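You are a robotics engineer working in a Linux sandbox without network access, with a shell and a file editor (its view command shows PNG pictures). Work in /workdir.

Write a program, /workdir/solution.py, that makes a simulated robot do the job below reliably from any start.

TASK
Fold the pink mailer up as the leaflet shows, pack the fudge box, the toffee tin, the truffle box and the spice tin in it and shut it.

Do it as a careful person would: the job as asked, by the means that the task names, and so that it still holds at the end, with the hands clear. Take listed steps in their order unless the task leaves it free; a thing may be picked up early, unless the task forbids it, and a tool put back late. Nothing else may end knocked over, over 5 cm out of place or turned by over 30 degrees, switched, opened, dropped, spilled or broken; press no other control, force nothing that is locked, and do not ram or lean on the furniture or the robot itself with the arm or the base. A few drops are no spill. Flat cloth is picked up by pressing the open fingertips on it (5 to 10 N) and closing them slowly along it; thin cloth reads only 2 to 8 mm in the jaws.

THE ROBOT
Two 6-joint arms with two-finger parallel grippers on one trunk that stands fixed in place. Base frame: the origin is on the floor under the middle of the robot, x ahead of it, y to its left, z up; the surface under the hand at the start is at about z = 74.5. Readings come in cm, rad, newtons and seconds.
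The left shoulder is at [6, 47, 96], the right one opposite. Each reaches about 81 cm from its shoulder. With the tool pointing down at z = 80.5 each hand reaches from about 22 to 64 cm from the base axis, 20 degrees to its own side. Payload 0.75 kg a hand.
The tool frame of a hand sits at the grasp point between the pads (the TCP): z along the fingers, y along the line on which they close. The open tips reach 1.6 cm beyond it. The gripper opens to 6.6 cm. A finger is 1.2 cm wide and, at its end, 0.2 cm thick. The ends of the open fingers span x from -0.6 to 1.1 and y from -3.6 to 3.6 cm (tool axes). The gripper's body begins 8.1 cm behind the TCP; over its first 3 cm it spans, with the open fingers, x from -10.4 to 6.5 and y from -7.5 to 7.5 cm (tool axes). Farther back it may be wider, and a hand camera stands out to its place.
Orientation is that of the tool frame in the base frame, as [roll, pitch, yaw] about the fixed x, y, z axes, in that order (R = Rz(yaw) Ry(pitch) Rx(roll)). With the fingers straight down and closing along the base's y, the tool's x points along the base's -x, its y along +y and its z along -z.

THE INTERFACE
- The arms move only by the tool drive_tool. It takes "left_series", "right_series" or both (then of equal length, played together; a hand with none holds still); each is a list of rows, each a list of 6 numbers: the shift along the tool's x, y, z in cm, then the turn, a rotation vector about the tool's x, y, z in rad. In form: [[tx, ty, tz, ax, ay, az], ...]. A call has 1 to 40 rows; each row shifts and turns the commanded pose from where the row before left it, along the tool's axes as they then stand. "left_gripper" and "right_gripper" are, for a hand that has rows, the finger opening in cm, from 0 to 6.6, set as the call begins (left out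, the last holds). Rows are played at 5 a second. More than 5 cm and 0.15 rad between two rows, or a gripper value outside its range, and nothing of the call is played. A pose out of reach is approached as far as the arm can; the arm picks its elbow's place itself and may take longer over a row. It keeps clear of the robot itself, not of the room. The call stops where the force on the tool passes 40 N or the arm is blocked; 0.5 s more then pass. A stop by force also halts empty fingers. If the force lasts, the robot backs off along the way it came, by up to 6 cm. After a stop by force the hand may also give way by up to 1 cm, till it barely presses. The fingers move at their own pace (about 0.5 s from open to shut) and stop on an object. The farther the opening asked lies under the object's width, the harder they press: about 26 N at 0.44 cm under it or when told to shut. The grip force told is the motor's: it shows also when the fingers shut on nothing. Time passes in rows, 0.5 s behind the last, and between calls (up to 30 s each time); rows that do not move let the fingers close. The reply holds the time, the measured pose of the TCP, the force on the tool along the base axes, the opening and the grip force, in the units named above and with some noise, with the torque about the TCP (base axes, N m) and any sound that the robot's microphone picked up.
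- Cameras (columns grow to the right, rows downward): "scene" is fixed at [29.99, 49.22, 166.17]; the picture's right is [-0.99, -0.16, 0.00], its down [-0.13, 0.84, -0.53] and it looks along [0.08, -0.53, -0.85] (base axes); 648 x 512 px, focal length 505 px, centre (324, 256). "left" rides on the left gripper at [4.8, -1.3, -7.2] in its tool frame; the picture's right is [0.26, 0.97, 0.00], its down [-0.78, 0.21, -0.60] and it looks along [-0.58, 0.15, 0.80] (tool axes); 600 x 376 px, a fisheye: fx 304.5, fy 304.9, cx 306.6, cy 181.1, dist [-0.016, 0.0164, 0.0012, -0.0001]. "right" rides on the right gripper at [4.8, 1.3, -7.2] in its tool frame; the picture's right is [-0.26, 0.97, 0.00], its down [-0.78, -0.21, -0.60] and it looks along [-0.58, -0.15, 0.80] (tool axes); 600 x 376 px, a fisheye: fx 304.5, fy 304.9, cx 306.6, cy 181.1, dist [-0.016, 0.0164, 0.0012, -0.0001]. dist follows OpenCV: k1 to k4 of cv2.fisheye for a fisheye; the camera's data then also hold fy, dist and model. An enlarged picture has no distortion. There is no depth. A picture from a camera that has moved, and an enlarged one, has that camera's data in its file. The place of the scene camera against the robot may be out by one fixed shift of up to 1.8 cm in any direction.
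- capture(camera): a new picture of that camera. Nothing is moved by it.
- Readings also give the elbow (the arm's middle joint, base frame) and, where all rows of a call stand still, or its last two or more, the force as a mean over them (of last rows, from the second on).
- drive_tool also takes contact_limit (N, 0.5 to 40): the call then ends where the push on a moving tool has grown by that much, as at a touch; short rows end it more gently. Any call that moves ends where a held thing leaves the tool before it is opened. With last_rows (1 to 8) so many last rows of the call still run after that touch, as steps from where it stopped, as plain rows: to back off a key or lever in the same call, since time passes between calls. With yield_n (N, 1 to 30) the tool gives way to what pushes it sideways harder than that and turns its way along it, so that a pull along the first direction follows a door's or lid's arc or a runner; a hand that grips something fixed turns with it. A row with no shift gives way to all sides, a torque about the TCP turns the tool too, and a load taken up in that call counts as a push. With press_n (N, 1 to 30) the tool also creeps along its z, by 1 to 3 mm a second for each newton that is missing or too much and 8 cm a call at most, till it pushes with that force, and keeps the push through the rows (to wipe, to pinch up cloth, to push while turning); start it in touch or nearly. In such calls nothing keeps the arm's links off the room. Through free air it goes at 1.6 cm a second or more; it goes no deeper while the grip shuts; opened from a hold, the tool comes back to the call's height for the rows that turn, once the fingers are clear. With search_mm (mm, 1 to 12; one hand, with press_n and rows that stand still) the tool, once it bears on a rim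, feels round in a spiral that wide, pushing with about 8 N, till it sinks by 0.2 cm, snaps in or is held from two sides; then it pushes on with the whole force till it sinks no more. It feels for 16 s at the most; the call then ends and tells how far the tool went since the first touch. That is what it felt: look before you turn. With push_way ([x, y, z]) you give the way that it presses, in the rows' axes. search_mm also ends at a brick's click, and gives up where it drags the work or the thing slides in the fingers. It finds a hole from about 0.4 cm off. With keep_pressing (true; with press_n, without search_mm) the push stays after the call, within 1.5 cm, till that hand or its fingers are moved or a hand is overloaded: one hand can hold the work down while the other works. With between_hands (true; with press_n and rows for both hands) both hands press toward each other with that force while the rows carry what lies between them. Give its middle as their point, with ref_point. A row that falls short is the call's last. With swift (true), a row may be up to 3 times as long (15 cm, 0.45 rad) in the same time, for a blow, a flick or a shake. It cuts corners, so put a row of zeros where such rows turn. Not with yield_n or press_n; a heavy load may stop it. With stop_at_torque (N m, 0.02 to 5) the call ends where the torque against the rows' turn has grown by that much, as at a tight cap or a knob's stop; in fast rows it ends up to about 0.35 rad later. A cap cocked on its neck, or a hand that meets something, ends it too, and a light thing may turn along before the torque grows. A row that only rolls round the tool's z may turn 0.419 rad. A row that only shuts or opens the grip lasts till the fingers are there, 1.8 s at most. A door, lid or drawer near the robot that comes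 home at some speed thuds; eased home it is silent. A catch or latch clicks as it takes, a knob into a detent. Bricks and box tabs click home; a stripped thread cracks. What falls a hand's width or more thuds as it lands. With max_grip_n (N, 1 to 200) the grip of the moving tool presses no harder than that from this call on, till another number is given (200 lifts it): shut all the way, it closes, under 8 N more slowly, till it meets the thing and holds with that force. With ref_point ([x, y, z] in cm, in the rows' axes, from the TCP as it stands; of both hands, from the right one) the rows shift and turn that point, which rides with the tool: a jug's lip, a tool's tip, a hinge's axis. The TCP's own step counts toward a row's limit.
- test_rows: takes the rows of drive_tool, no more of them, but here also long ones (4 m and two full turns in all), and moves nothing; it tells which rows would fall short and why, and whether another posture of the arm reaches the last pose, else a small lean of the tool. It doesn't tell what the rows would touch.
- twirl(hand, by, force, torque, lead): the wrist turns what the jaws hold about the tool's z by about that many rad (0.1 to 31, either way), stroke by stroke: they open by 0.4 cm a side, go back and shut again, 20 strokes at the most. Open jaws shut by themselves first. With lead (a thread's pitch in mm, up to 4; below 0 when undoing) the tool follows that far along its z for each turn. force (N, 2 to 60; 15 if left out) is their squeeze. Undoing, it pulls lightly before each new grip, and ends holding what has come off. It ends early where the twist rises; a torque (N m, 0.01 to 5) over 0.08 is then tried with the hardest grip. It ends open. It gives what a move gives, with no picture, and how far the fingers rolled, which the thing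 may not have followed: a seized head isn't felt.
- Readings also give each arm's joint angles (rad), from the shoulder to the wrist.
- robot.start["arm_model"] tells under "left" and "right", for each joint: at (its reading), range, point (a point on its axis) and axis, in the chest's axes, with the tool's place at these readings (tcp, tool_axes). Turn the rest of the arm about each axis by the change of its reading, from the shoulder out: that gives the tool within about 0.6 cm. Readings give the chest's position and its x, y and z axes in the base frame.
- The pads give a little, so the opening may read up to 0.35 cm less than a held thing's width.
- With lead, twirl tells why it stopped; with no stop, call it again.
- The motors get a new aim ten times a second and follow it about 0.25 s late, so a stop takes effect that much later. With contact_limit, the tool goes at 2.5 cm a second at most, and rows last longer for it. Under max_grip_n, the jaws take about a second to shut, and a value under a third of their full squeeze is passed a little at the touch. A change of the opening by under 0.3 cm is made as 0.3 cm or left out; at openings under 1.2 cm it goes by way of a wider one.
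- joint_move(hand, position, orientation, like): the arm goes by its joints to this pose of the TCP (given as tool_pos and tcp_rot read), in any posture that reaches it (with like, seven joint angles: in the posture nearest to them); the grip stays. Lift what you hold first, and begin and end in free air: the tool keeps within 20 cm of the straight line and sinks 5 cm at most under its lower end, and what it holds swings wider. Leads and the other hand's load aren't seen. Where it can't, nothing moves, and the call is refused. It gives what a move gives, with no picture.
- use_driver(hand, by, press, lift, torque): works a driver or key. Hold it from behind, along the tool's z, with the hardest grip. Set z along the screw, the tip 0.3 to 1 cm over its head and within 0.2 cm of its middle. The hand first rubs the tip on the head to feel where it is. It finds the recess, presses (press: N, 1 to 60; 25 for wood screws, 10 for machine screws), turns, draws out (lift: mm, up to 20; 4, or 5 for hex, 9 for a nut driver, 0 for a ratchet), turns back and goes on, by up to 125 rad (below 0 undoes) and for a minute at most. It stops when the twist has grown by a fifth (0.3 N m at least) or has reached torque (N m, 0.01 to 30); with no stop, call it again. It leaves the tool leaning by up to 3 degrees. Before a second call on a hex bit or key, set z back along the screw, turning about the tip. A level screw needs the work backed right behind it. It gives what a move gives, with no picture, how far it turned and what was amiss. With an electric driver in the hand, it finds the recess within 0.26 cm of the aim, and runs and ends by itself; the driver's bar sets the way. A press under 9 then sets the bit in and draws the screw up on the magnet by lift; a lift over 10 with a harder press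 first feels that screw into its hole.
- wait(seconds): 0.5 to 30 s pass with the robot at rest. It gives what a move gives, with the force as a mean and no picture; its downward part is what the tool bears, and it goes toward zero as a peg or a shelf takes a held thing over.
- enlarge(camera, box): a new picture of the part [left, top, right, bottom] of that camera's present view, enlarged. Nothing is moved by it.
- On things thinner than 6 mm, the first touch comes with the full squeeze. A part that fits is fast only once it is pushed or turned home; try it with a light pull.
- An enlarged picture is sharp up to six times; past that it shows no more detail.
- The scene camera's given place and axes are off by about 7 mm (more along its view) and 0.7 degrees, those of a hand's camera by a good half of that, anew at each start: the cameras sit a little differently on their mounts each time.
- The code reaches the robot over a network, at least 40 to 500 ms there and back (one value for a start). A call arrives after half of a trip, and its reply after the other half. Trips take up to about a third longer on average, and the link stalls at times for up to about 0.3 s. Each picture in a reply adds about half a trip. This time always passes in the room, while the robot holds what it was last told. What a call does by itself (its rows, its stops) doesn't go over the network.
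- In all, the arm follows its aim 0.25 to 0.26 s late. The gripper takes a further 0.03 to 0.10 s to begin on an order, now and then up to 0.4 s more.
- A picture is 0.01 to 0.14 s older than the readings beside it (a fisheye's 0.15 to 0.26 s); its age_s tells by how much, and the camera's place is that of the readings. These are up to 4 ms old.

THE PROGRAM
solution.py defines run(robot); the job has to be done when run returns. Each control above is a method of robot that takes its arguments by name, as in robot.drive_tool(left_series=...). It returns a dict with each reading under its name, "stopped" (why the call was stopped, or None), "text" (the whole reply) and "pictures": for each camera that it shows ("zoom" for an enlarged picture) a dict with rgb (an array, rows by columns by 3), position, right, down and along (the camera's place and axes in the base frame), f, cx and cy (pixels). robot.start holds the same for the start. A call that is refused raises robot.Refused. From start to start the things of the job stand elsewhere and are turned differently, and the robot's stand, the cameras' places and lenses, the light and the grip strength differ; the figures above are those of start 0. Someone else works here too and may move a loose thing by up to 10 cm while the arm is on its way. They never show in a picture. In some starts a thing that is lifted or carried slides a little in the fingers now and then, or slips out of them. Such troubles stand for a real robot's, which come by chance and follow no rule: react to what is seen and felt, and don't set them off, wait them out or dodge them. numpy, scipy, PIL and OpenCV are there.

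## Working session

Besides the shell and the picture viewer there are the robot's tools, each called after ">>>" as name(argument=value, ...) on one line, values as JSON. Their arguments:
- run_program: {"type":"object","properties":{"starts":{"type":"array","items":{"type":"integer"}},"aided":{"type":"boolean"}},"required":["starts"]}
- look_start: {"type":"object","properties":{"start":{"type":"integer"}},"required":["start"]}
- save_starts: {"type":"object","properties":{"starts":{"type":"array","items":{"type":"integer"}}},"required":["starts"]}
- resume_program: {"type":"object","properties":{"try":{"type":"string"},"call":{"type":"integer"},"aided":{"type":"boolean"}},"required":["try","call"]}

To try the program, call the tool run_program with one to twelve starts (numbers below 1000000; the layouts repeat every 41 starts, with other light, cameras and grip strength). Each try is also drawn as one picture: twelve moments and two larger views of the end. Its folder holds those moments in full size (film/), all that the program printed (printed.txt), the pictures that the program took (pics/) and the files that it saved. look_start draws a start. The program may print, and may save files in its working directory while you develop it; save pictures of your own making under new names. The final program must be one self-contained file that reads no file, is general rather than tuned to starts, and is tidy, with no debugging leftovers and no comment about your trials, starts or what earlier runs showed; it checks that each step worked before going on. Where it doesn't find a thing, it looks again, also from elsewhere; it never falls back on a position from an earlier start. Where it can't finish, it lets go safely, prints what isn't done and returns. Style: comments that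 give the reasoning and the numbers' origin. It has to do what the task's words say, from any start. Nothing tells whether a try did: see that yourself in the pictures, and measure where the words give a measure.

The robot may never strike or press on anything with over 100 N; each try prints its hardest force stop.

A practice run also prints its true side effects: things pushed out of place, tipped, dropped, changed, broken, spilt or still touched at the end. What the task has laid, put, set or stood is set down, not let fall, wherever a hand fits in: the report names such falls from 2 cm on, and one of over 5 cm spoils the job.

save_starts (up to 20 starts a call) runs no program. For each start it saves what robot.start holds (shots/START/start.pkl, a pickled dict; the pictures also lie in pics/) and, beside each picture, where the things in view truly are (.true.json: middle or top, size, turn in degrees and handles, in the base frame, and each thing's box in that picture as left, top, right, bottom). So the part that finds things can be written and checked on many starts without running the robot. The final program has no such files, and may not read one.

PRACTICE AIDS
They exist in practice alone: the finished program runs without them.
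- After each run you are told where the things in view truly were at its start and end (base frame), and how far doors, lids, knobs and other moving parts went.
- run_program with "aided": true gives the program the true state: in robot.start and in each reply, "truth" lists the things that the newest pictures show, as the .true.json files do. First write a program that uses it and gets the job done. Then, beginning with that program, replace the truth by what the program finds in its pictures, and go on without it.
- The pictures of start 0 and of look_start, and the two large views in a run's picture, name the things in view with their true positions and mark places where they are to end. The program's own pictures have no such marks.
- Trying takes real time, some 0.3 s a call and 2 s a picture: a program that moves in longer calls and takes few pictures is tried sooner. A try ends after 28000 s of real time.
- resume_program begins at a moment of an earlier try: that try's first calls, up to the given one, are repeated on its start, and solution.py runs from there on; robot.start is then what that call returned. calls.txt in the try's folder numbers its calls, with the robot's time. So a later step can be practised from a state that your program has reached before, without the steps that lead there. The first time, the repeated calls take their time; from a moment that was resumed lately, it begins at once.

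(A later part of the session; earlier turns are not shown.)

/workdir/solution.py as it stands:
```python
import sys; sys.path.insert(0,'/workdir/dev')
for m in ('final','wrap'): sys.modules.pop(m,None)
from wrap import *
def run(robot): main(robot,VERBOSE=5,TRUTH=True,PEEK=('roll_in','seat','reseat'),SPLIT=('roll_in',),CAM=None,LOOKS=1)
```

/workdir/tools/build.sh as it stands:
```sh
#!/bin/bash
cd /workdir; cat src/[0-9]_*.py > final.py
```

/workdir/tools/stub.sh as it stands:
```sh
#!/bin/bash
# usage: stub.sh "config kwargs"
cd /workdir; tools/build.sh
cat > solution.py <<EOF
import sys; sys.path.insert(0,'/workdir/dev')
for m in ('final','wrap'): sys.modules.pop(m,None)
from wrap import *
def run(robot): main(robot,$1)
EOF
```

```bash
cd /workdir; tools/stub.sh "VERBOSE=8,TRUTH=False,PEEK=('roll_in','seat','reseat'),CAM=None,MAXTRY={'lock_sides':3,'raise_sides':3,'fold_ears':4,'raise_front_wall':6,'raise_back_wall':6,'shut':8,'pack':3}"
```

```text
(no output)
```

>>> run_program(starts=[1,3,7,10,12], aided=true)

```text
start 1: the program ran to its end; ended at 647 s after 267 calls; force stops 2, the hardest at 40 N; side effects: none; picture: runs/139_start1/film.png
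truly, at the start (base frame, cm): pink mailer middle [23.6, -9.5, 74.6], turned -108.0 degrees; fudge box middle [41.1, 28.0, 76.3], turned 76.0 degrees; pink mailer inside top [24.0, -9.7, 74.8], turned -108.0 degrees; toffee tin middle [32.5, 30.8, 76.3], turned 65.0 degrees; truffle box middle [42.6, -38.7, 76.3], turned 98.0 degrees; spice tin middle [33.6, -39.2, 76.3], turned 87.0 degrees; pink mailer left back ear middle [35.2, -1.3, 74.6], turned to 0.0 degrees (shut 90.0, open 0.0); pink mailer left inner wall middle [29.5, 8.2, 74.6], turned to 0.0 degrees (shut 90.0, open 0.0); pink mailer left wall top middle [28.5, 5.1, 74.6], turned to 0.0 degrees (shut 90.0, open 0.0); pink mailer left outer wall middle [27.5, 2.1, 74.6], turned to -0.0 degrees (shut 90.0, open 0.0); pink mailer left lid wing middle [43.1, -5.1, 74.6], turned to 0.0 degrees (shut 90.0, open 0.0); pink mailer left front ear middle [19.3, 4.0, 74.6], turned to -0.0 degrees (shut 90.0, open 0.0); pink mailer back wall middle [31.8, -12.3, 74.6], turned to -0.0 degrees (shut 90.0, open 0.0); pink mailer right lid wing middle [36.5, -24.7, 74.6], turned to 0.0 degrees (shut 90.0, open 0.0); pink mailer lid middle [39.7, -14.9, 74.6], turned to -0.0 degrees (shut 90.0, open 0.0); pink mailer right back ear middle [28.0, -23.1, 74.6], turned to 0.0 degrees (shut 90.0, open 0.0)
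truly, at the end (base frame, cm): pink mailer middle [45.2, 1.8, 74.6], turned 62.0 degrees; fudge box middle [41.1, 28.0, 76.3], turned 76.0 degrees; pink mailer inside top [44.9, 2.0, 74.8], turned 62.0 degrees; toffee tin middle [32.5, 30.8, 76.3], turned 65.0 degrees; truffle box middle [42.6, -38.7, 76.3], turned 98.0 degrees; spice tin middle [33.6, -39.2, 76.3], turned 87.0 degrees; pink mailer right lid wing middle [45.3, 13.4, 86.0], turned to 0.6 degrees (shut 90.0, open 0.0); pink mailer tuck flap middle [40.9, 4.0, 93.9], turned to 1.2 degrees (shut 90.0, open 0.0); pink mailer left lid wing middle [35.7, -4.9, 86.0], turned to -1.4 degrees (shut 90.0, open 0.0); pink mailer lid middle [40.5, 4.3, 85.9], turned to 2.4 degrees (shut 90.0, open 0.0); pink mailer left wall top middle [41.0, -6.2, 80.5], turned to 80.9 degrees (shut 90.0, open 0.0); first sweets board middle [36.8, 29.4, 74.9], turned 72.0 degrees; pink mailer right back ear middle [46.7, 11.4, 77.4], turned to 86.0 degrees (shut 90.0, open 0.0); pink mailer back wall middle [40.2, 4.4, 77.6], turned to 90.6 degrees (shut 90.0, open 0.0); pink mailer right inner wall middle [52.9, 16.5, 80.5], turned to 1.0 degrees (shut 90.0, open 0.0); pink mailer right wall top middle [51.8, 14.3, 78.5], turned to 0.9 degrees (shut 90.0, open 0.0)
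truly, parts that move: pink mailer left back ear turns from 90 (shut) to 0 (open) degrees: 0 at the start, 0 to 93 on the way, 89.5 at the end; pink mailer left inner wall turns from 90 (shut) to 0 (open) degrees: 0 at the start, -0.4 to 110.4 on the way, 98.3 at the end; pink mailer left wall top turns from 90 (shut) to 0 (open) degrees: 0 at the start, -0.9 to 86.7 on the way, 80.9 at the end; pink mailer left outer wall turns from 90 (shut) to 0 (open) degrees: -0 at the start, -0 to 90.1 on the way, 89.6 at the end; pink mailer left lid wing turns from 90 (shut) to 0 (open) degrees: 0 at the start, -1.5 to 1.4 on the way, -1.4 at the end; pink mailer left front ear turns from 90 (shut) to 0 (open) degrees: -0 at the start, -0 to 89.8 on the way, 89.5 at the end; pink mailer back wall turns from 90 (shut) to 0 (open) degrees: -0 at the start, -0 to 91.2 on the way, 90.6 at the end; pink mailer right lid wing turns from 90 (shut) to 0 (open) degrees: 0 at the start, 0 to 0.6 on the way, 0.6 at the end
 back=72 RF=81 | 0.73 [-0.8 -0.1  1.3] 
     211 follow r[ 1.5 10.1  7.6]g0.0 [25.9,0.1,180] front=84 LO=84 LB=88 LF=89 RB=77 RF=81
     212 carry l[-4.  -5.6  2. ]g0.2 [24.2,0.1,180] front=84 LO=85 LB=89 LF=89 RF=81
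     213 push l[-5.6 -5.6  2. ]g0.2 [24.0,0.1,180] front=85 LO=85 LB=89 LF=89 RO=39 RF=81
     214 push l[-5.4 -5.6  2. ]g0.2 [23.7,0.1,180] front=84 LO=85 LB=89 LF=89 RO=39 RF=81
     215 back_against_slab l[-5.8 -5.8  2. ]g0.2 [24.1,0.2,180] front=84 LO=84 LB=88 LF=89 RO=39 RF=81
     216 follow r[1.4 7.3 3.4]g3.7 [24.3,0.3,180] front=84 back=83 LO=90 LT=84 LI=48 LB=93 LF=90 RO=39 RF=81
     217 follow r[1.6 8.  0.8]g3.1 [24.2,0.3,180] front=84 back=84 LO=89 LT=87 LI=74 LB=89 LF=89 RO=39 RF=81
   NOTE 218 stopped in row 3 (right hand): the held thing left the tool; the comma
     219 follow r[1.7 9.  1.1]g1.0 [24.2,0.0,180 TILT1] front=85 LO=90 LT=70 LI=110 LB=90 LF=90 RO=39 RF=81
     220 set_grip r[1.7 9.  1.1]g0.8 [24.2,0.0,180 TILT1] front=85 LO=90 LT=70 LI=110 LB=90 LF=90 RO=39 RF=81
     221 push r[1.6 9.  0.9]g0.9 [24.3,0.0,180] front=84 LO=90 LT=71 LI=109 LB=90 LF=90 RO=39 RF=81
     222 push r[1.7 9.1 0.3]g0.9 [24.2,0.0,180 TILT1] front=84 LO=90 LT=74 LI=106 LB=90 LF=90 RO=39 RF=81
     223 let_go r[1.4 8.7 0.5]g4.0 [24.4,0.2,180] front=84 LO=90 LT=73 LI=106 LB=90 LF=90 RO=39 RB=77 RF=81
 226 t538 [24.3,0.1,180] LO=90 LT=73 LI=106 LB=90 | 0.59  VIS LT=93/73 LI=93/106 LB=82/90
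 228 t542 [24.3,0.1,180] LO=90 LT=73 LI=106 LB=90 | 0.60 [-0.5 -0.4  0.6] VIS LT=58/73 LB=84/90 LF=83/90
   NOTE 230 heard: click, click
     230 follow r[-2.4  8.6  6. ]g0.0 [24.3,0.1,180] front=84 LT=80 LI=99 RO=39
turn 0 r0.5 r0.1:  238 t564 [34.0,-0.3,179] front=87 back=86 LT=81 LI=69~ | 0.72 [-0.8 -0.1  1. ] 
 241 t574 [32.7,-0.2,173 TILT11] front=87 back=86 LT=81 LI=78~ | 0.37 [ 0.3 -0.1  6.7] VIS back=76/86 LT=107/81
 244 t595 [32.6,-0.2,173 TILT12] front=87 back=86 LT=81 LI=82~ LF=97~ | 0.41 [-0.8  0.   2.1] VIS back=76/86 LO=82/90 LT=100/81 RF=74/82
lock_second_side 0: Trying again: the wall is not between the fingers
 254 t628 [45.2,1.9,512] back=91 lid=15 LT=81 LI=98 | 0.28 [   2.4    6.9 -179.5] VIS back=77/91 lid=-1/15 LT=90/81
 257 t632 [45.2,1.8,512] back=91 LT=81 LI=98 | 0.27 [   2.6    7.3 -179.5] VIS back=77/91 RO=45/38
 260 t635 [45.2,1.8,512] back=91 LT=81 LI=98 | 0.25 [   3.2    8.8 -179.5] VIS back=76/91 LT=90/81
 263 t639 [45.2,1.8,152] back=91 LT=81 LI=98 | 0.20 [   3.2    8.7 -179.6] VIS back=76/91
GAVE UP the mailer cannot be made out

start 3: the program ran to its end; ended at 1070 s after 393 calls; force stops 0; side effects: none; picture: runs/139_start3/film.png
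truly, at the start (base frame, cm): pink mailer middle [35.2, 2.4, 74.6], turned -105.0 degrees; fudge box middle [58.0, 47.0, 76.3], turned 155.0 degrees; pink mailer inside top [35.6, 2.3, 74.8], turned -105.0 degrees; toffee tin middle [53.7, 39.1, 76.3], turned 144.0 degrees; truffle box middle [47.5, -36.9, 76.3], turned -50.0 degrees; spice tin middle [54.8, -31.7, 76.3], turned -61.0 degrees; pink mailer left inner wall middle [39.9, 20.4, 74.6], turned to 0.0 degrees (shut 90.0, open 0.0); pink mailer left wall top middle [39.1, 17.3, 74.6], turned to 0.0 degrees (shut 90.0, open 0.0); pink mailer left outer wall middle [38.3, 14.2, 74.6], turned to -0.0 degrees (shut 90.0, open 0.0); pink mailer left back ear middle [46.2, 11.3, 74.6], turned to 0.0 degrees (shut 90.0, open 0.0); pink mailer left front ear middle [30.0, 15.6, 74.6], turned to -0.0 degrees (shut 90.0, open 0.0); pink mailer left lid wing middle [54.3, 8.0, 74.6], turned to 0.0 degrees (shut 90.0, open 0.0); pink mailer right front ear middle [24.1, -6.6, 74.6], turned to -0.0 degrees (shut 90.0, open 0.0); pink mailer right outer wall middle [32.1, -9.5, 74.6], turned to -0.0 degrees (shut 90.0, open 0.0); pink mailer right wall top middle [31.3, -12.6, 74.6], turned to 0.0 degrees (shut 90.0, open 0.0); pink mailer right inner wall middle [30.5, -15.7, 74.6], turned to 0.0 degrees (shut 90.0, open 0.0)
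truly, at the end (base frame, cm): pink mailer middle [34.2, -0.1, 74.6], turned -89.0 degrees; pink mailer right wall top middle [34.4, -9.1, 80.4], turned to 92.3 degrees (shut 90.0, open 0.0); pink mailer left wall top middle [34.0, 8.9, 80.5], turned to 89.6 degrees (shut 90.0, open 0.0); pink mailer right lid wing middle [34.4, -8.3, 78.1], turned to 88.9 degrees (shut 90.0, open 0.0); pink mailer lid middle [34.3, -0.1, 80.2], turned to 91.5 degrees (shut 90.0, open 0.0); pink mailer right outer wall middle [34.4, -9.4, 77.6], turned to 89.5 degrees (shut 90.0, open 0.0); pink mailer right inner wall middle [34.4, -8.7, 77.6], turned to 87.0 degrees (shut 90.0, open 0.0); pink mailer left lid wing middle [34.1, 8.1, 78.1], turned to 88.9 degrees (shut 90.0, open 0.0); pink mailer back wall middle [39.8, 0.0, 77.6], turned to 90.9 degrees (shut 90.0, open 0.0); pink mailer left inner wall middle [34.0, 8.5, 77.6], turned to 89.7 degrees (shut 90.0, open 0.0); pink mailer left outer wall middle [34.0, 9.3, 77.6], turned to 89.5 degrees (shut 90.0, open 0.0); pink mailer front wall middle [28.5, -0.2, 77.5], turned to 89.5 degrees (shut 90.0, open 0.0); second sweets board middle [51.1, -34.3, 74.9], turned -54.0 degrees; mailer leaflet middle [78.7, 0.2, 87.8], turned -102.0 degrees
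truly, parts that move: pink mailer left inner wall turns from 90 (shut) to 0 (open) degrees: 0 at the start, 0 to 106 on the way, 89.7 at the end; pink mailer left wall top turns from 90 (shut) to 0 (open) degrees: 0 at the start, -0.2 to 90.8 on the way, 89.6 at the end; pink mailer left outer wall turns from 90 (shut) to 0 (open) degrees: -0 at the start, -0 to 90.3 on the way, 89.5 at the end; pink mailer left back ear turns from 90 (shut) to 0 (open) degrees: 0 at the start, 0 to 89.8 on the way, 89.5 at the end; pink mailer left front ear turns from 90 (shut) to 0 (open) degrees: -0 at the start, -0 to 89.8 on the way, 89.5 at the end; pink mailer left lid wing turns from 90 (shut) to 0 (open) degrees: 0 at the start, 0 to 88.9 on the way, 88.9 at the end; pink mailer right front ear turns from 90 (shut) to 0 (open) degrees: -0 at the start, -1.5 to 89.9 on the way, 89.5 at the end; pink mailer right outer wall turns from 90 (shut) to 0 (open) degrees: -0 at the start, -5.8 to 90.4 on the way, 89.5 at the end
t564 [24.4,0.4,-180 TILT2] LO=90 LT=80 LI=99 LB=90 LF=90 | 0.59  VIS LB=83/90
     222 follow r[-2.5  8.6  5.9]g0.0 [24.3,0.4,-180 TILT2] front=86 RO=40 RB=82
turn 0 r0.5 r0.1:  230 t589 [33.3,-0.4,-180] front=86 back=87 RO=40 | 0.77  VIS LI=72/89
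 236 t606 [33.3,-0.5,-180]  | 0.70  
     238 follow l[ 1.6 -9.8  7.7]g0.0 [33.6,-0.7,-182] front=86 RO=86 RB=89
     239 follow l[ 1.4 -7.2  4.1]g3.9 [33.6,-0.7,-181] RO=90 RT=99 RI=24 RB=90 RF=90
   NOTE 240 stopped in row 2 (left hand): the held thing left the tool; the comman
     241 follow l[ 1.4 -7.6  1.5]g2.9 [33.7,-0.8,-181] RO=90 RT=99 RI=58 RB=90 RF=90
   NOTE 242 stopped in row 3 (left hand): the held thing left the tool; the comman
   NOTE 243 heard: click, click
     243 follow l[ 1.7 -8.8  1.4]g1.0 [33.5,-0.6,-181] RO=90 RT=81 RI=99 RB=90 RF=90
     244 set_grip l[ 1.8 -8.9  1.4]g0.8 [33.4,-0.5,-181] RO=90 RT=81 RI=100 RB=90 RF=90
     245 push l[ 1.9 -8.8  1.4]g0.9 [33.4,-0.6,-181] RO=90 RT=81 RI=99 RB=90 RF=90
     246 push l[ 2.  -8.8  0.8]g0.9 [33.4,-0.6,-181] RO=90 RT=81 RI=99 RB=90 RF=90
     247 let_go l[ 2.  -8.5  0.7]g4.0 [33.5,-0.8,-180] RO=90 RT=81 RI=98 RB=90 RF=90
 250 t641 [33.5,-0.8,-181] RO=90 RT=81 RI=98 RF=90 | 0.69  
 252 t646 [33.5,-0.8,-181] RO=90 RT=81 RI=98 RF=90 | 0.65  VIS RT=69/81 RI=110/98 RF=83/90
     254 follow l[-2.5 -8.6  6.1]g0.0 [33.5,-0.8,-181] RI=87
lock_second_side 0 l0.8 l0.2:  260 t668 [33.5,-0.7,-181]  | 0.64  VIS RT=81/92
 263 t672 [33.5,-0.7,-181]  | 0.65  VIS RT=79/92 RI=97/87
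turn 0:  272 t704 [36.9,0.3,0]  | 0.65  
 found fudge box 2 [0.2 0.2 0. ] [-0.3 -0. ] hover [-0.2  0. ] 3.89 pack_item 0:  290 t758 [36.9,0.3,0]  | 0.68  
 found toffee tin 2 [0.3 0.  0. ] [-0.2 -0.2] hover [-0.2  0.5] 4.46 pack_item 0:  309 t814 [36.9,0.4,0]  | 0.70  
 found truffle box 2 [ 0. -0.  0.] [-0.2  0.2] hover [0.2 0.1] 3.5 pack_item 0:  327 t867 [36.9,0.4,0]  | 0.68  
 found spice tin 2 [0.1 0.4 0. ] [-0.1  0.7] hover [-0.4 -0.1] 4.49 pack_item 0:  345 t917 [36.9,0.4,0]  | 0.69  
fold_wings 0:  354 t948 [37.2,0.0,2] LW=58 RW=60 | 0.69  
fold_flap 1 r2.1:  367 t984 [37.6,-0.2,3] flap=60 LW=44 | 0.64  
lead_wings_in 2 l0.1 r0.2:  373 t1011 [33.9,-0.5,-6] lid=51 LW=88 RW=88 | 0.60  
tuck_flap 3 r0.5:  383 t1041 [34.2,-0.1,1] lid=83 flap=96 | 0.65 ±flap12 [-0.5  0.1  0.1] VIS RW=84/89
 386 t1045 [34.2,-0.1,1] lid=83 flap=96 | 0.64 ±flap11 [-0.5  0.2  0.1] VIS flap=91/96 RW=83/89
press_lid 4:  393 t1068 [34.2,-0.1,1] lid=92 RW=89 | 0.61  VIS RO=95/90 RW=78/89
END 393 1068.5

start 7: the program ran to its end; ended at 725 s after 316 calls; force stops 2, the hardest at 54 N; side effects: none; picture: runs/139_start7/film.png
truly, at the start (base frame, cm): pink mailer middle [27.9, -13.7, 74.6], turned -85.0 degrees; fudge box middle [49.9, 16.1, 76.3], turned -15.0 degrees; pink mailer inside top [28.3, -13.7, 74.8], turned -85.0 degrees; toffee tin middle [52.9, 24.6, 76.3], turned -26.0 degrees; truffle box middle [34.6, -45.2, 76.3], turned -108.0 degrees; spice tin middle [42.9, -48.5, 76.3], turned -119.0 degrees; pink mailer right inner wall middle [29.7, -32.3, 74.6], turned to 0.0 degrees (shut 90.0, open 0.0); pink mailer right wall top middle [29.4, -29.1, 74.6], turned to 0.0 degrees (shut 90.0, open 0.0); pink mailer right outer wall middle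 [29.1, -25.9, 74.6], turned to -0.0 degrees (shut 90.0, open 0.0); pink mailer right back ear middle [37.4, -24.3, 74.6], turned to 0.0 degrees (shut 90.0, open 0.0); pink mailer left back ear middle [35.2, -1.5, 74.6], turned to 0.0 degrees (shut 90.0, open 0.0); pink mailer left wall top middle [26.4, 1.7, 74.6], turned to 0.0 degrees (shut 90.0, open 0.0); pink mailer left inner wall middle [26.1, 4.9, 74.6], turned to 0.0 degrees (shut 90.0, open 0.0); pink mailer left outer wall middle [26.8, -1.5, 74.6], turned to -0.0 degrees (shut 90.0, open 0.0); pink mailer left lid wing middle [43.9, -1.8, 74.6], turned to 0.0 degrees (shut 90.0, open 0.0); pink mailer right front ear middle [20.7, -25.9, 74.6], turned to -0.0 degrees (shut 90.0, open 0.0)
truly, at the end (base frame, cm): pink mailer middle [29.0, -5.2, 80.3], turned -65.0 degrees; fudge box middle [50.1, 16.3, 76.3], turned 1.0 degrees; pink mailer inside top [29.1, -5.1, 79.9], turned -65.0 degrees; toffee tin middle [52.9, 24.6, 76.3], turned -26.0 degrees; truffle box middle [34.6, -45.2, 76.3], turned -108.0 degrees; spice tin middle [42.9, -48.5, 76.3], turned -119.0 degrees; first sweets board middle [51.4, 20.3, 74.9], turned -19.0 degrees; pink mailer front wall middle [31.6, -4.0, 85.9], turned to 91.2 degrees (shut 90.0, open 0.0); pink mailer left front ear middle [27.5, 4.1, 83.4], turned to 89.5 degrees (shut 90.0, open 0.0); pink mailer right inner wall middle [35.3, -11.7, 80.3], turned to 88.3 degrees (shut 90.0, open 0.0); pink mailer right outer wall middle [35.6, -12.4, 80.3], turned to 89.5 degrees (shut 90.0, open 0.0); pink mailer left inner wall middle [27.9, 3.9, 80.3], turned to 89.0 degrees (shut 90.0, open 0.0); pink mailer left outer wall middle [27.6, 4.5, 80.3], turned to 89.5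 degrees (shut 90.0, open 0.0); pink mailer right wall top middle [38.1, -10.8, 80.3], turned to 90.9 degrees (shut 90.0, open 0.0); pink mailer right back ear middle [35.3, -12.1, 77.1], turned to 89.5 degrees (shut 90.0, open 0.0); pink mailer left lid wing middle [34.8, 9.0, 74.8], turned to 0.7 degrees (shut 90.0, open 0.0)
truly, parts that move: pink mailer right inner wall turns from 90 (shut) to 0 (open) degrees: 0 at the start, 0 to 109.5 on the way, 88.3 at the end; pink mailer right wall top turns from 90 (shut) to 0 (open) degrees: 0 at the start, -0.2 to 99.6 on the way, 90.9 at the end; pink mailer right outer wall turns from 90 (shut) to 0 (open) degrees: -0 at the start, -2.1 to 90.4 on the way, 89.5 at the end; pink mailer right back ear turns from 90 (shut) to 0 (open) degrees: 0 at the start, 0 to 90 on the way, 89.5 at the end; pink mailer left back ear turns from 90 (shut) to 0 (open) degrees: 0 at the start, 0 to 90 on the way, 89.5 at the end; pink mailer left wall top turns from 90 (shut) to 0 (open) degrees: 0 at the start, -0.7 to 91.8 on the way, 90.3 at the end; pink mailer left inner wall turns from 90 (shut) to 0 (open) degrees: 0 at the start, -0.6 to 105.8 on the way, 89 at the end; pink mailer left outer wall turns from 90 (shut) to 0 (open) degrees: -0 at the start, -0 to 90.4 on the way, 89.5 at the end
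 t449 [23.8,0.2,180] LO=90 LT=80 LI=99 LB=90 LF=90 | 0.62 [-0.5 -0.4 -0. ] VIS LT=2/80 LI=-2/99 LB=83/90
 206 t453 [23.8,0.2,180] LO=90 LT=80 LI=99 LB=90 LF=90 | 0.63 [-0.5 -0.4 -0.1] VIS LT=109/80 LI=77/99 LB=83/90 LF=83/90
     208 follow r[-2.4  8.5  6.1]g0.0 [23.7,0.1,180] front=86 RO=42
turn 0 r0.5 r0.1:  216 t478 [33.4,0.2,180] front=87 back=87 LI=72~ LF=83~ | 0.67 [-0.5 -0.2 -0.1] VIS LT=66/91
 219 t488 [31.4,-0.4,170 TILT9] front=87 back=87 LI=82~ | 0.31 [-0.8 -0.   0.5] VIS back=80/87 RF=76/82
 222 t503 [31.4,-0.4,169 TILT9] front=87 back=87 LI=84~ | 0.43 [-0.9 -0.1  1.4] VIS back=80/87 LO=84/90 RF=73/82
lock_second_side 0: Trying again: the wall is not between the fingers
 232 t541 [33.9,5.6,163] back=91 RF=82 | 0.67 [-0.5 -0.3 -0.4] 
turn 0:  241 t558 [33.6,0.5,179]  | 0.69  
 247 t570 [33.6,0.7,179]  | 0.72  
     249 follow l[  1.8 -10.    7.2]g0.0 [33.9,0.4,178] front=90 RO=84
     250 follow l[ 1.4 -7.2  3.8]g3.7 [33.9,0.4,178] RO=90 RT=100 RI=26 RB=90 RF=90
     251 follow l[ 1.8 -7.7  1. ]g3.0 [34.0,0.4,178] RO=90 RT=99 RI=60 RB=90 RF=90
     252 follow l[ 1.7 -8.6  1.2]g0.9 [34.0,0.4,178] RO=90 RT=71 RI=110 RB=90 RF=90
     253 set_grip l[ 1.7 -8.7  1.2]g0.8 [34.0,0.4,178] RO=90 RT=71 RI=110 RB=90 RF=90
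     254 push l[ 1.7 -8.6  1.2]g0.9 [34.0,0.4,178] RO=90 RT=72 RI=108 RB=90 RF=90
   NOTE 255 heard: click, click
     255 push l[ 1.9 -8.8  0.4]g0.9 [34.0,0.5,178] RO=90 RT=81 RI=99 RB=90 RF=90
     256 let_go l[ 1.7 -8.6  0.5]g4.0 [34.0,0.4,178] RO=90 RT=81 RI=98 RF=90
 259 t594 [34.0,0.4,178] RO=90 RT=81 RI=98 | 0.68 [-0.6 -0.3 -0.3] VIS RB=84/90
 261 t603 [34.0,0.5,178] RO=90 RT=81 RI=98 | 0.68 [-0.5 -0.3 -0.5] VIS RI=108/98 RB=83/90
     263 follow l[-2.6 -8.6  6. ]g0.0 [34.0,0.5,178] 
turn 0 l0.9 l0.2:  269 t618 [34.0,0.5,178]  | 0.67 [-0.5 -0.2  0. ] 
 272 t627 [34.0,0.5,178]  | 0.68 [-0.6 -0.2  0.2] 
turn 0:  281 t654 [37.1,0.6,360]  | 0.68  
 found fudge box 2 [0.1 0.2 0. ] [-0.4 -0.3] hover [-0.2 -0.1] 3.9    NOTE 292
pack_item 0: Trying again: stopped in row 9 (left hand): the force on the tool passed its limit at 54 N (the readings are from after the stop); the commanded pose is now the measured one
 303 t704 [29.0,-5.2,385 TILT90]  | 0.07 [  6.4   6.8 -81.7] VIS LO=83/90
 306 t707 [29.0,-5.2,385 TILT90]  | 0.09 [  6.6   5.9 -89. ] VIS LO=78/90
 309 t715 [29.0,-5.2,385 TILT90]  | 0.09 [  6.1   5.1 114.6] VIS front=97/91 RO=98/90
 312 t718 [29.0,-5.2,385 TILT90]  | 0.07 [  5.3   7.7 125.4] 
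GAVE UP the mailer cannot be made out

start 10: the program ran to its end; ended at 681 s after 290 calls; force stops 0; side effects: none; picture: runs/139_start10/film.png
truly, at the start (base frame, cm): pink mailer middle [26.9, -6.7, 74.6], turned -89.0 degrees; fudge box middle [42.8, 26.6, 76.3], turned 45.0 degrees; pink mailer inside top [27.3, -6.7, 74.8], turned -89.0 degrees; toffee tin middle [36.9, 33.4, 76.3], turned 34.0 degrees; truffle box middle [25.2, -38.0, 76.3], turned -165.0 degrees; spice tin middle [27.0, -46.8, 76.3], turned -176.0 degrees; pink mailer left back ear middle [35.1, 5.0, 74.6], turned to 0.0 degrees (shut 90.0, open 0.0); pink mailer left wall top middle [26.6, 8.8, 74.6], turned to 0.0 degrees (shut 90.0, open 0.0); pink mailer left outer wall middle [26.7, 5.6, 74.6], turned to -0.0 degrees (shut 90.0, open 0.0); pink mailer left inner wall middle [26.5, 12.0, 74.6], turned to 0.0 degrees (shut 90.0, open 0.0); pink mailer left lid wing middle [43.7, 4.1, 74.6], turned to 0.0 degrees (shut 90.0, open 0.0); pink mailer back wall middle [35.5, -6.5, 74.6], turned to -0.0 degrees (shut 90.0, open 0.0); pink mailer left front ear middle [18.3, 4.6, 74.6], turned to -0.0 degrees (shut 90.0, open 0.0); pink mailer lid middle [43.9, -6.3, 74.6], turned to -0.0 degrees (shut 90.0, open 0.0); first sweets board middle [39.8, 30.0, 74.9], turned 41.0 degrees; pink mailer front wall middle [18.4, -6.9, 74.6], turned to 0.0 degrees (shut 90.0, open 0.0)
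truly, at the end (base frame, cm): pink mailer middle [36.5, 0.3, 74.6], turned -90.0 degrees; fudge box middle [42.8, 26.6, 76.3], turned 45.0 degrees; pink mailer inside top [36.9, 0.3, 74.8], turned -90.0 degrees; toffee tin middle [37.3, 32.1, 76.3], turned 43.0 degrees; truffle box middle [25.2, -38.0, 76.3], turned -165.0 degrees; spice tin middle [27.0, -46.8, 76.3], turned -176.0 degrees; pink mailer tuck flap middle [42.3, 0.3, 94.0], turned to -0.0 degrees (shut 90.0, open 0.0); pink mailer lid middle [42.3, 0.3, 85.9], turned to 0.3 degrees (shut 90.0, open 0.0); pink mailer left lid wing middle [42.3, 10.7, 86.0], turned to 1.2 degrees (shut 90.0, open 0.0); pink mailer right wall top middle [36.5, -8.7, 80.5], turned to 90.3 degrees (shut 90.0, open 0.0); pink mailer right lid wing middle [42.2, -10.0, 86.0], turned to 1.0 degrees (shut 90.0, open 0.0); pink mailer front wall middle [30.9, 0.4, 77.5], turned to 90.0 degrees (shut 90.0, open 0.0); pink mailer left wall top middle [36.6, 9.4, 80.4], turned to 91.2 degrees (shut 90.0, open 0.0); pink mailer right inner wall middle [36.5, -8.3, 77.6], turned to 89.0 degrees (shut 90.0, open 0.0); pink mailer right outer wall middle [36.5, -9.0, 77.6], turned to 89.5 degrees (shut 90.0, open 0.0); pink mailer left inner wall middle [36.6, 9.0, 77.6], turned to 88.1 degrees (shut 90.0, open 0.0)
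truly, parts that move: pink mailer left back ear turns from 90 (shut) to 0 (open) degrees: 0 at the start, 0 to 90 on the way, 89.5 at the end; pink mailer left wall top turns from 90 (shut) to 0 (open) degrees: 0 at the start, -0.2 to 97.6 on the way, 91.2 at the end; pink mailer left outer wall turns from 90 (shut) to 0 (open) degrees: -0 at the start, -0 to 90.4 on the way, 89.5 at the end; pink mailer left inner wall turns from 90 (shut) to 0 (open) degrees: 0 at the start, -0.1 to 109.8 on the way, 88.1 at the end; pink mailer left lid wing turns from 90 (shut) to 0 (open) degrees: 0 at the start, 0 to 1.4 on the way, 1.2 at the end; pink mailer back wall turns from 90 (shut) to 0 (open) degrees: -0 at the start, -0 to 89.4 on the way, 89.4 at the end; pink mailer left front ear turns from 90 (shut) to 0 (open) degrees: -0 at the start, -0 to 90 on the way, 89.5 at the end; pink mailer lid turns from 90 (shut) to 0 (open) degrees: -0 at the start, -0.9 to 1.3 on the way, 0.3 at the end
back=86 LO=90 LT=70 LI=109 LB=90 LF=90
     194 set_grip r[1.4 9.  0.9]g0.8 [23.8,-0.2,180 TILT1] front=85 LO=90 LT=70 LI=110 LB=90 LF=90
     195 push r[1.4 9.  0.9]g0.8 [23.9,-0.2,180 TILT1] front=85 LO=90 LT=71 LI=109 LB=90 LF=90
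     196 push r[1.4 9.  0.3]g0.9 [23.8,-0.2,180 TILT1] front=85 LO=90 LT=80 LI=101 LB=90 LF=90
     197 let_go r[1.  8.7 0.5]g4.0 [23.9,-0.1,180 TILT1] front=86 LO=90 LT=80 LI=99 LB=90 LF=90
 200 t476 [24.0,-0.1,180 TILT1] LO=90 LT=80 LI=99 LB=90 LF=90 | 0.60 [-0.6  0.2  0.5] VIS LB=78/90
 202 t486 [24.0,-0.1,180 TILT1] LO=90 LT=80 LI=99 LB=90 LF=90 | 0.55  VIS LT=101/80 LI=86/99 LB=77/90 LF=83/90
   NOTE 204 heard: click, click
     204 follow r[-2.7  8.7  6. ]g0.0 [24.0,-0.2,180 TILT1] front=86 RO=39
turn 0 r0.5 r0.1:  212 t513 [33.1,-0.4,180] front=87 back=86 | 0.68 [-0.2  0.6 -0.7] VIS LI=64/88
 218 t530 [33.2,-0.5,180]  | 0.67 [-0.1  0.7 -0.9] 
     220 follow l[ 1.6 -9.9  7.7]g0.0 [33.4,-0.6,179] front=87 RO=83 RB=89
     221 follow l[ 1.7 -7.1  3.8]g3.7 [33.4,-0.6,179] RO=90 RT=99 RI=25 RB=90 RF=90
     222 follow l[ 2.  -7.5  1.2]g2.9 [33.4,-0.6,179] RO=90 RT=99 RI=60 RB=90 RF=90
     223 follow l[ 1.8 -8.4  1.1]g1.0 [33.5,-0.6,178] RO=90 RT=70 RI=109 RB=90 RF=90
     224 set_grip l[ 1.8 -8.5  1.1]g0.8 [33.5,-0.5,178] RO=90 RT=70 RI=110 RB=90 RF=90
     225 push l[ 1.8 -8.4  1.1]g0.8 [33.5,-0.5,178] RO=90 RT=70 RI=110 RB=90 RF=90
     226 push l[ 1.8 -8.5  1.1]g0.8 [33.5,-0.5,178] RO=90 RT=73 RI=107 RB=90 RF=90
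     227 let_go l[ 2.1 -8.4  0.6]g4.0 [33.5,-0.5,178] RO=90 RT=75 RI=104 RB=90 RF=90
 230 t557 [33.5,-0.5,178] RO=90 RT=75 RI=104 RF=90 | 0.59  VIS RT=90/75 RF=83/90
 232 t564 [33.5,-0.5,178] RO=90 RT=75 RI=104 RF=90 | 0.57 [-0.2  0.6  0.7] VIS RO=108/90 RT=109/75 RI=78/104 RF=84/90
   NOTE 234 heard: click, click
     234 follow l[-2.4 -8.4  5.8]g0.0 [33.5,-0.5,178] LT=93
lock_second_side 0 l0.9 l0.2:  240 t582 [33.7,-0.6,179]  | 0.66 [-0.3  0.7  0. ] VIS RT=76/90 RI=100/89
turn 0:  249 t610 [36.5,0.3,360]  | 0.69 [-0.3  0.5 -0.3] 
 found fudge box 2 [ 0.  -0.2  0. ] [-7.4  8.5] hover [0. 0.] 6.59 pack_item 0: Trying again: the fudge box is not where it was
 262 t630 [36.5,0.3,360]  | 0.67  
 found fudge box 2 [0.  0.1 0. ] [-7.4  8.6] hover [0. 0.] 0.0 pack_item 1: Trying again: the fudge box is not in the hand
 277 t657 [36.5,0.3,360]  | 0.68  
 found fudge box 2 [ 0.6 -3.9  0. ] [-6.8  4.7] hover [0. 0.] 6.6 pack_item 2: Trying again: the fudge box is not where it was
 290 t681 [36.5,0.3,360]  | 0.72  
ABORT

start 12: the program ran to its end; ended at 1037 s after 377 calls; force stops 0; side effects: none; picture: runs/139_start12/film.png
truly, at the start (base frame, cm): pink mailer middle [26.0, 0.0, 74.6], turned -89.0 degrees; fudge box middle [28.1, 47.3, 76.3], turned -178.0 degrees; pink mailer inside top [26.4, 0.0, 74.8], turned -89.0 degrees; toffee tin middle [27.8, 38.3, 76.3], turned 171.0 degrees; truffle box middle [35.9, -30.6, 76.3], turned 111.0 degrees; spice tin middle [27.3, -33.3, 76.3], turned 100.0 degrees; pink mailer right back ear middle [34.6, -11.3, 74.6], turned to 0.0 degrees (shut 90.0, open 0.0); pink mailer right outer wall middle [26.2, -12.3, 74.6], turned to -0.0 degrees (shut 90.0, open 0.0); pink mailer right lid wing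 middle [43.2, -10.0, 74.6], turned to 0.0 degrees (shut 90.0, open 0.0); pink mailer right wall top middle [26.3, -15.5, 74.6], turned to 0.0 degrees (shut 90.0, open 0.0); pink mailer back wall middle [34.5, 0.2, 74.6], turned to -0.0 degrees (shut 90.0, open 0.0); pink mailer right inner wall middle [26.4, -18.7, 74.6], turned to 0.0 degrees (shut 90.0, open 0.0); pink mailer lid middle [42.9, 0.4, 74.6], turned to -0.0 degrees (shut 90.0, open 0.0); pink mailer right front ear middle [17.8, -11.7, 74.6], turned to -0.0 degrees (shut 90.0, open 0.0); pink mailer front wall middle [17.4, -0.2, 74.6], turned to 0.0 degrees (shut 90.0, open 0.0); pink mailer tuck flap middle [50.9, 0.6, 74.6], turned to -0.0 degrees (shut 90.0, open 0.0)
truly, at the end (base frame, cm): pink mailer right wall top middle [36.1, -10.1, 80.4], turned to 91.1 degrees (shut 90.0, open 0.0); pink mailer right lid wing middle [35.7, -9.4, 79.7], turned to 88.5 degrees (shut 90.0, open 0.0); pink mailer right outer wall middle [36.1, -10.5, 77.6], turned to 89.5 degrees (shut 90.0, open 0.0); pink mailer tuck flap middle [30.2, -1.6, 80.5], turned to 100.8 degrees (shut 90.0, open 0.0); pink mailer right inner wall middle [36.1, -9.8, 77.6], turned to 88.2 degrees (shut 90.0, open 0.0); pink mailer lid middle [35.6, -1.1, 81.8], turned to 75.3 degrees (shut 90.0, open 0.0); pink mailer left wall top middle [34.6, 7.8, 80.5], turned to 88.4 degrees (shut 90.0, open 0.0); pink mailer left lid wing middle [34.3, 7.0, 79.7], turned to 88.5 degrees (shut 90.0, open 0.0); pink mailer front wall middle [29.7, -1.6, 77.5], turned to 90.0 degrees (shut 90.0, open 0.0); pink mailer left inner wall middle [34.7, 7.5, 77.6], turned to 90.9 degrees (shut 90.0, open 0.0); pink mailer left outer wall middle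 [34.6, 8.2, 77.6], turned to 89.5 degrees (shut 90.0, open 0.0); pink mailer back wall middle [41.0, -0.7, 77.6], turned to 90.9 degrees (shut 90.0, open 0.0); second sweets board middle [31.6, -31.9, 74.9], turned 108.0 degrees; mailer leaflet middle [68.7, 6.4, 87.8], turned -97.0 degrees
truly, parts that move: pink mailer right back ear turns from 90 (shut) to 0 (open) degrees: 0 at the start, 0 to 90 on the way, 89.5 at the end; pink mailer right outer wall turns from 90 (shut) to 0 (open) degrees: -0 at the start, -0 to 90.4 on the way, 89.5 at the end; pink mailer right lid wing turns from 90 (shut) to 0 (open) degrees: 0 at the start, 0 to 105.4 on the way, 88.5 at the end; pink mailer right wall top turns from 90 (shut) to 0 (open) degrees: 0 at the start, -0.8 to 99.4 on the way, 91.1 at the end; pink mailer back wall turns from 90 (shut) to 0 (open) degrees: -0 at the start, -0 to 91.3 on the way, 90.9 at the end; pink mailer right inner wall turns from 90 (shut) to 0 (open) degrees: 0 at the start, -0.8 to 102.1 on the way, 88.2 at the end; pink mailer lid turns from 90 (shut) to 0 (open) degrees: -0 at the start, -2.4 to 75.4 on the way, 75.3 at the end; pink mailer right front ear turns from 90 (shut) to 0 (open) degrees: -0 at the start, -0 to 90 on the way, 89.5 at the end
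t544 [32.9,-0.1,-180] front=87 back=88 LF=83~ | 0.69 [ 0.1  0.5 -0.7] 
 215 t564 [32.9,0.1,-180]  | 0.71 [ 0.3  0.5 -0.9] 
     217 follow l[  1.6 -10.2   7.6]g0.0 [33.3,-0.1,-182] front=87 RO=82 RB=89
     218 follow l[ 1.4 -7.2  3.9]g3.7 [33.3,-0.1,-181] RO=90 RT=99 RI=23 RB=90 RF=90
     219 follow l[ 1.6 -7.6  1.2]g3.0 [33.3,-0.1,-181] RO=90 RT=99 RI=58 RB=90 RF=90
   NOTE 220 stopped in row 3 (left hand): the held thing left the tool; the comman
   NOTE 221 heard: click, click
     221 follow l[ 1.9 -9.1  1.3]g1.1 [33.0,0.4,-182] RO=90 RT=80 RI=100 RB=90 RF=90
     222 set_grip l[ 1.9 -9.1  1.3]g0.8 [33.0,0.5,-182] RO=90 RT=80 RI=100 RB=90 RF=90
     223 push l[ 1.9 -9.1  1.1]g0.9 [33.0,0.5,-181] RO=90 RT=80 RI=100 RB=90 RF=90
     224 push l[ 2.  -9.1  0.7]g0.9 [33.0,0.5,-182] RO=90 RT=80 RI=100 RB=90 RF=90
     225 let_go l[ 2.  -9.7  0.2]g4.0 [33.2,0.2,-181] RO=90 RT=80 RI=99 RB=90 RF=90
 228 t595 [33.2,0.2,-181] RO=90 RT=81 RI=99 RB=90 RF=90 | 0.61 [ 0.2  0.5 -1.2] VIS LO=84/90 RB=82/90 RF=83/90
 230 t599 [33.2,0.2,-181] RO=90 RT=81 RI=99 RB=90 RF=90 | 0.56 [ 0.1  0.6 -0.6] VIS LO=82/90 RT=117/81 RI=69/99 RB=82/90 RF=83/90
     232 follow l[-2.3 -8.7  5.8]g0.0 [33.2,0.1,-181] 
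lock_second_side 0 l0.9 l0.2:  238 t616 [33.2,0.1,-181]  | 0.63 [-0.   0.7 -0.5] VIS RT=81/91
 241 t627 [33.2,0.1,-181]  | 0.63 [ 0.   0.6 -0.4] 
turn 0:  250 t657 [36.5,0.3,0]  | 0.67 [ 0.1  0.6 -0.2] 
 found fudge box 2 [-0.3 -0.3  0. ] [0.1 0.4] hover [ 0.3 -0.1] 3.36 pack_item 0: Trying again: the fudge box is not in the hand
 266 t697 [36.5,0.3,0]  | 0.69  
 found fudge box 2 [-2.3 -2.1  0. ] [-0.1  0.3] hover [ 0.3 -0.1] 3.9 pack_item 1:  284 t750 [36.5,0.2,1]  | 0.64  
 found toffee tin 2 [-0.1  0.2  0. ] [0.  0.3] hover [0.2 0.1] 4.45 pack_item 0:  302 t806 [36.5,0.2,1]  | 0.61  
 found truffle box 2 [-0.4 -0.   0. ] [-0.   0.3] hover [0.2 0.1] 3.52 pack_item 0:  320 t861 [36.5,0.2,1]  | 0.65  
 found spice tin 2 [-0.3 -0.1  0. ] [0.1 0.2] hover [0.  0.3] 4.45 pack_item 0:  338 t911 [36.5,0.2,1]  | 0.66  
fold_wings 0:  347 t942 [36.7,-0.1,3] LW=58 RW=60 | 0.62 [ 0.2  0.5 -0.5] 
fold_flap 1 r2.2:  360 t980 [37.1,-0.3,3] flap=61 LW=44 | 0.64 [-0.   0.6 -0.1] 
lead_wings_in 2 l0.1 r0.1:  366 t1003 [35.1,-1.5,2] lid=42 LW=87 RW=87 | 0.59 [-0.   0.6 -0.1] VIS RW=99/87
   NOTE 371 stopped in row 4 (right hand): the held thing left the tool; the comma
tuck_flap 3 r0.4:  377 t1036 [35.4,-1.2,5] lid=75 flap=101 RW=88 | 0.49  VIS lid=93/75 flap=83/101 RW=98/88
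END 377 1035.5
```

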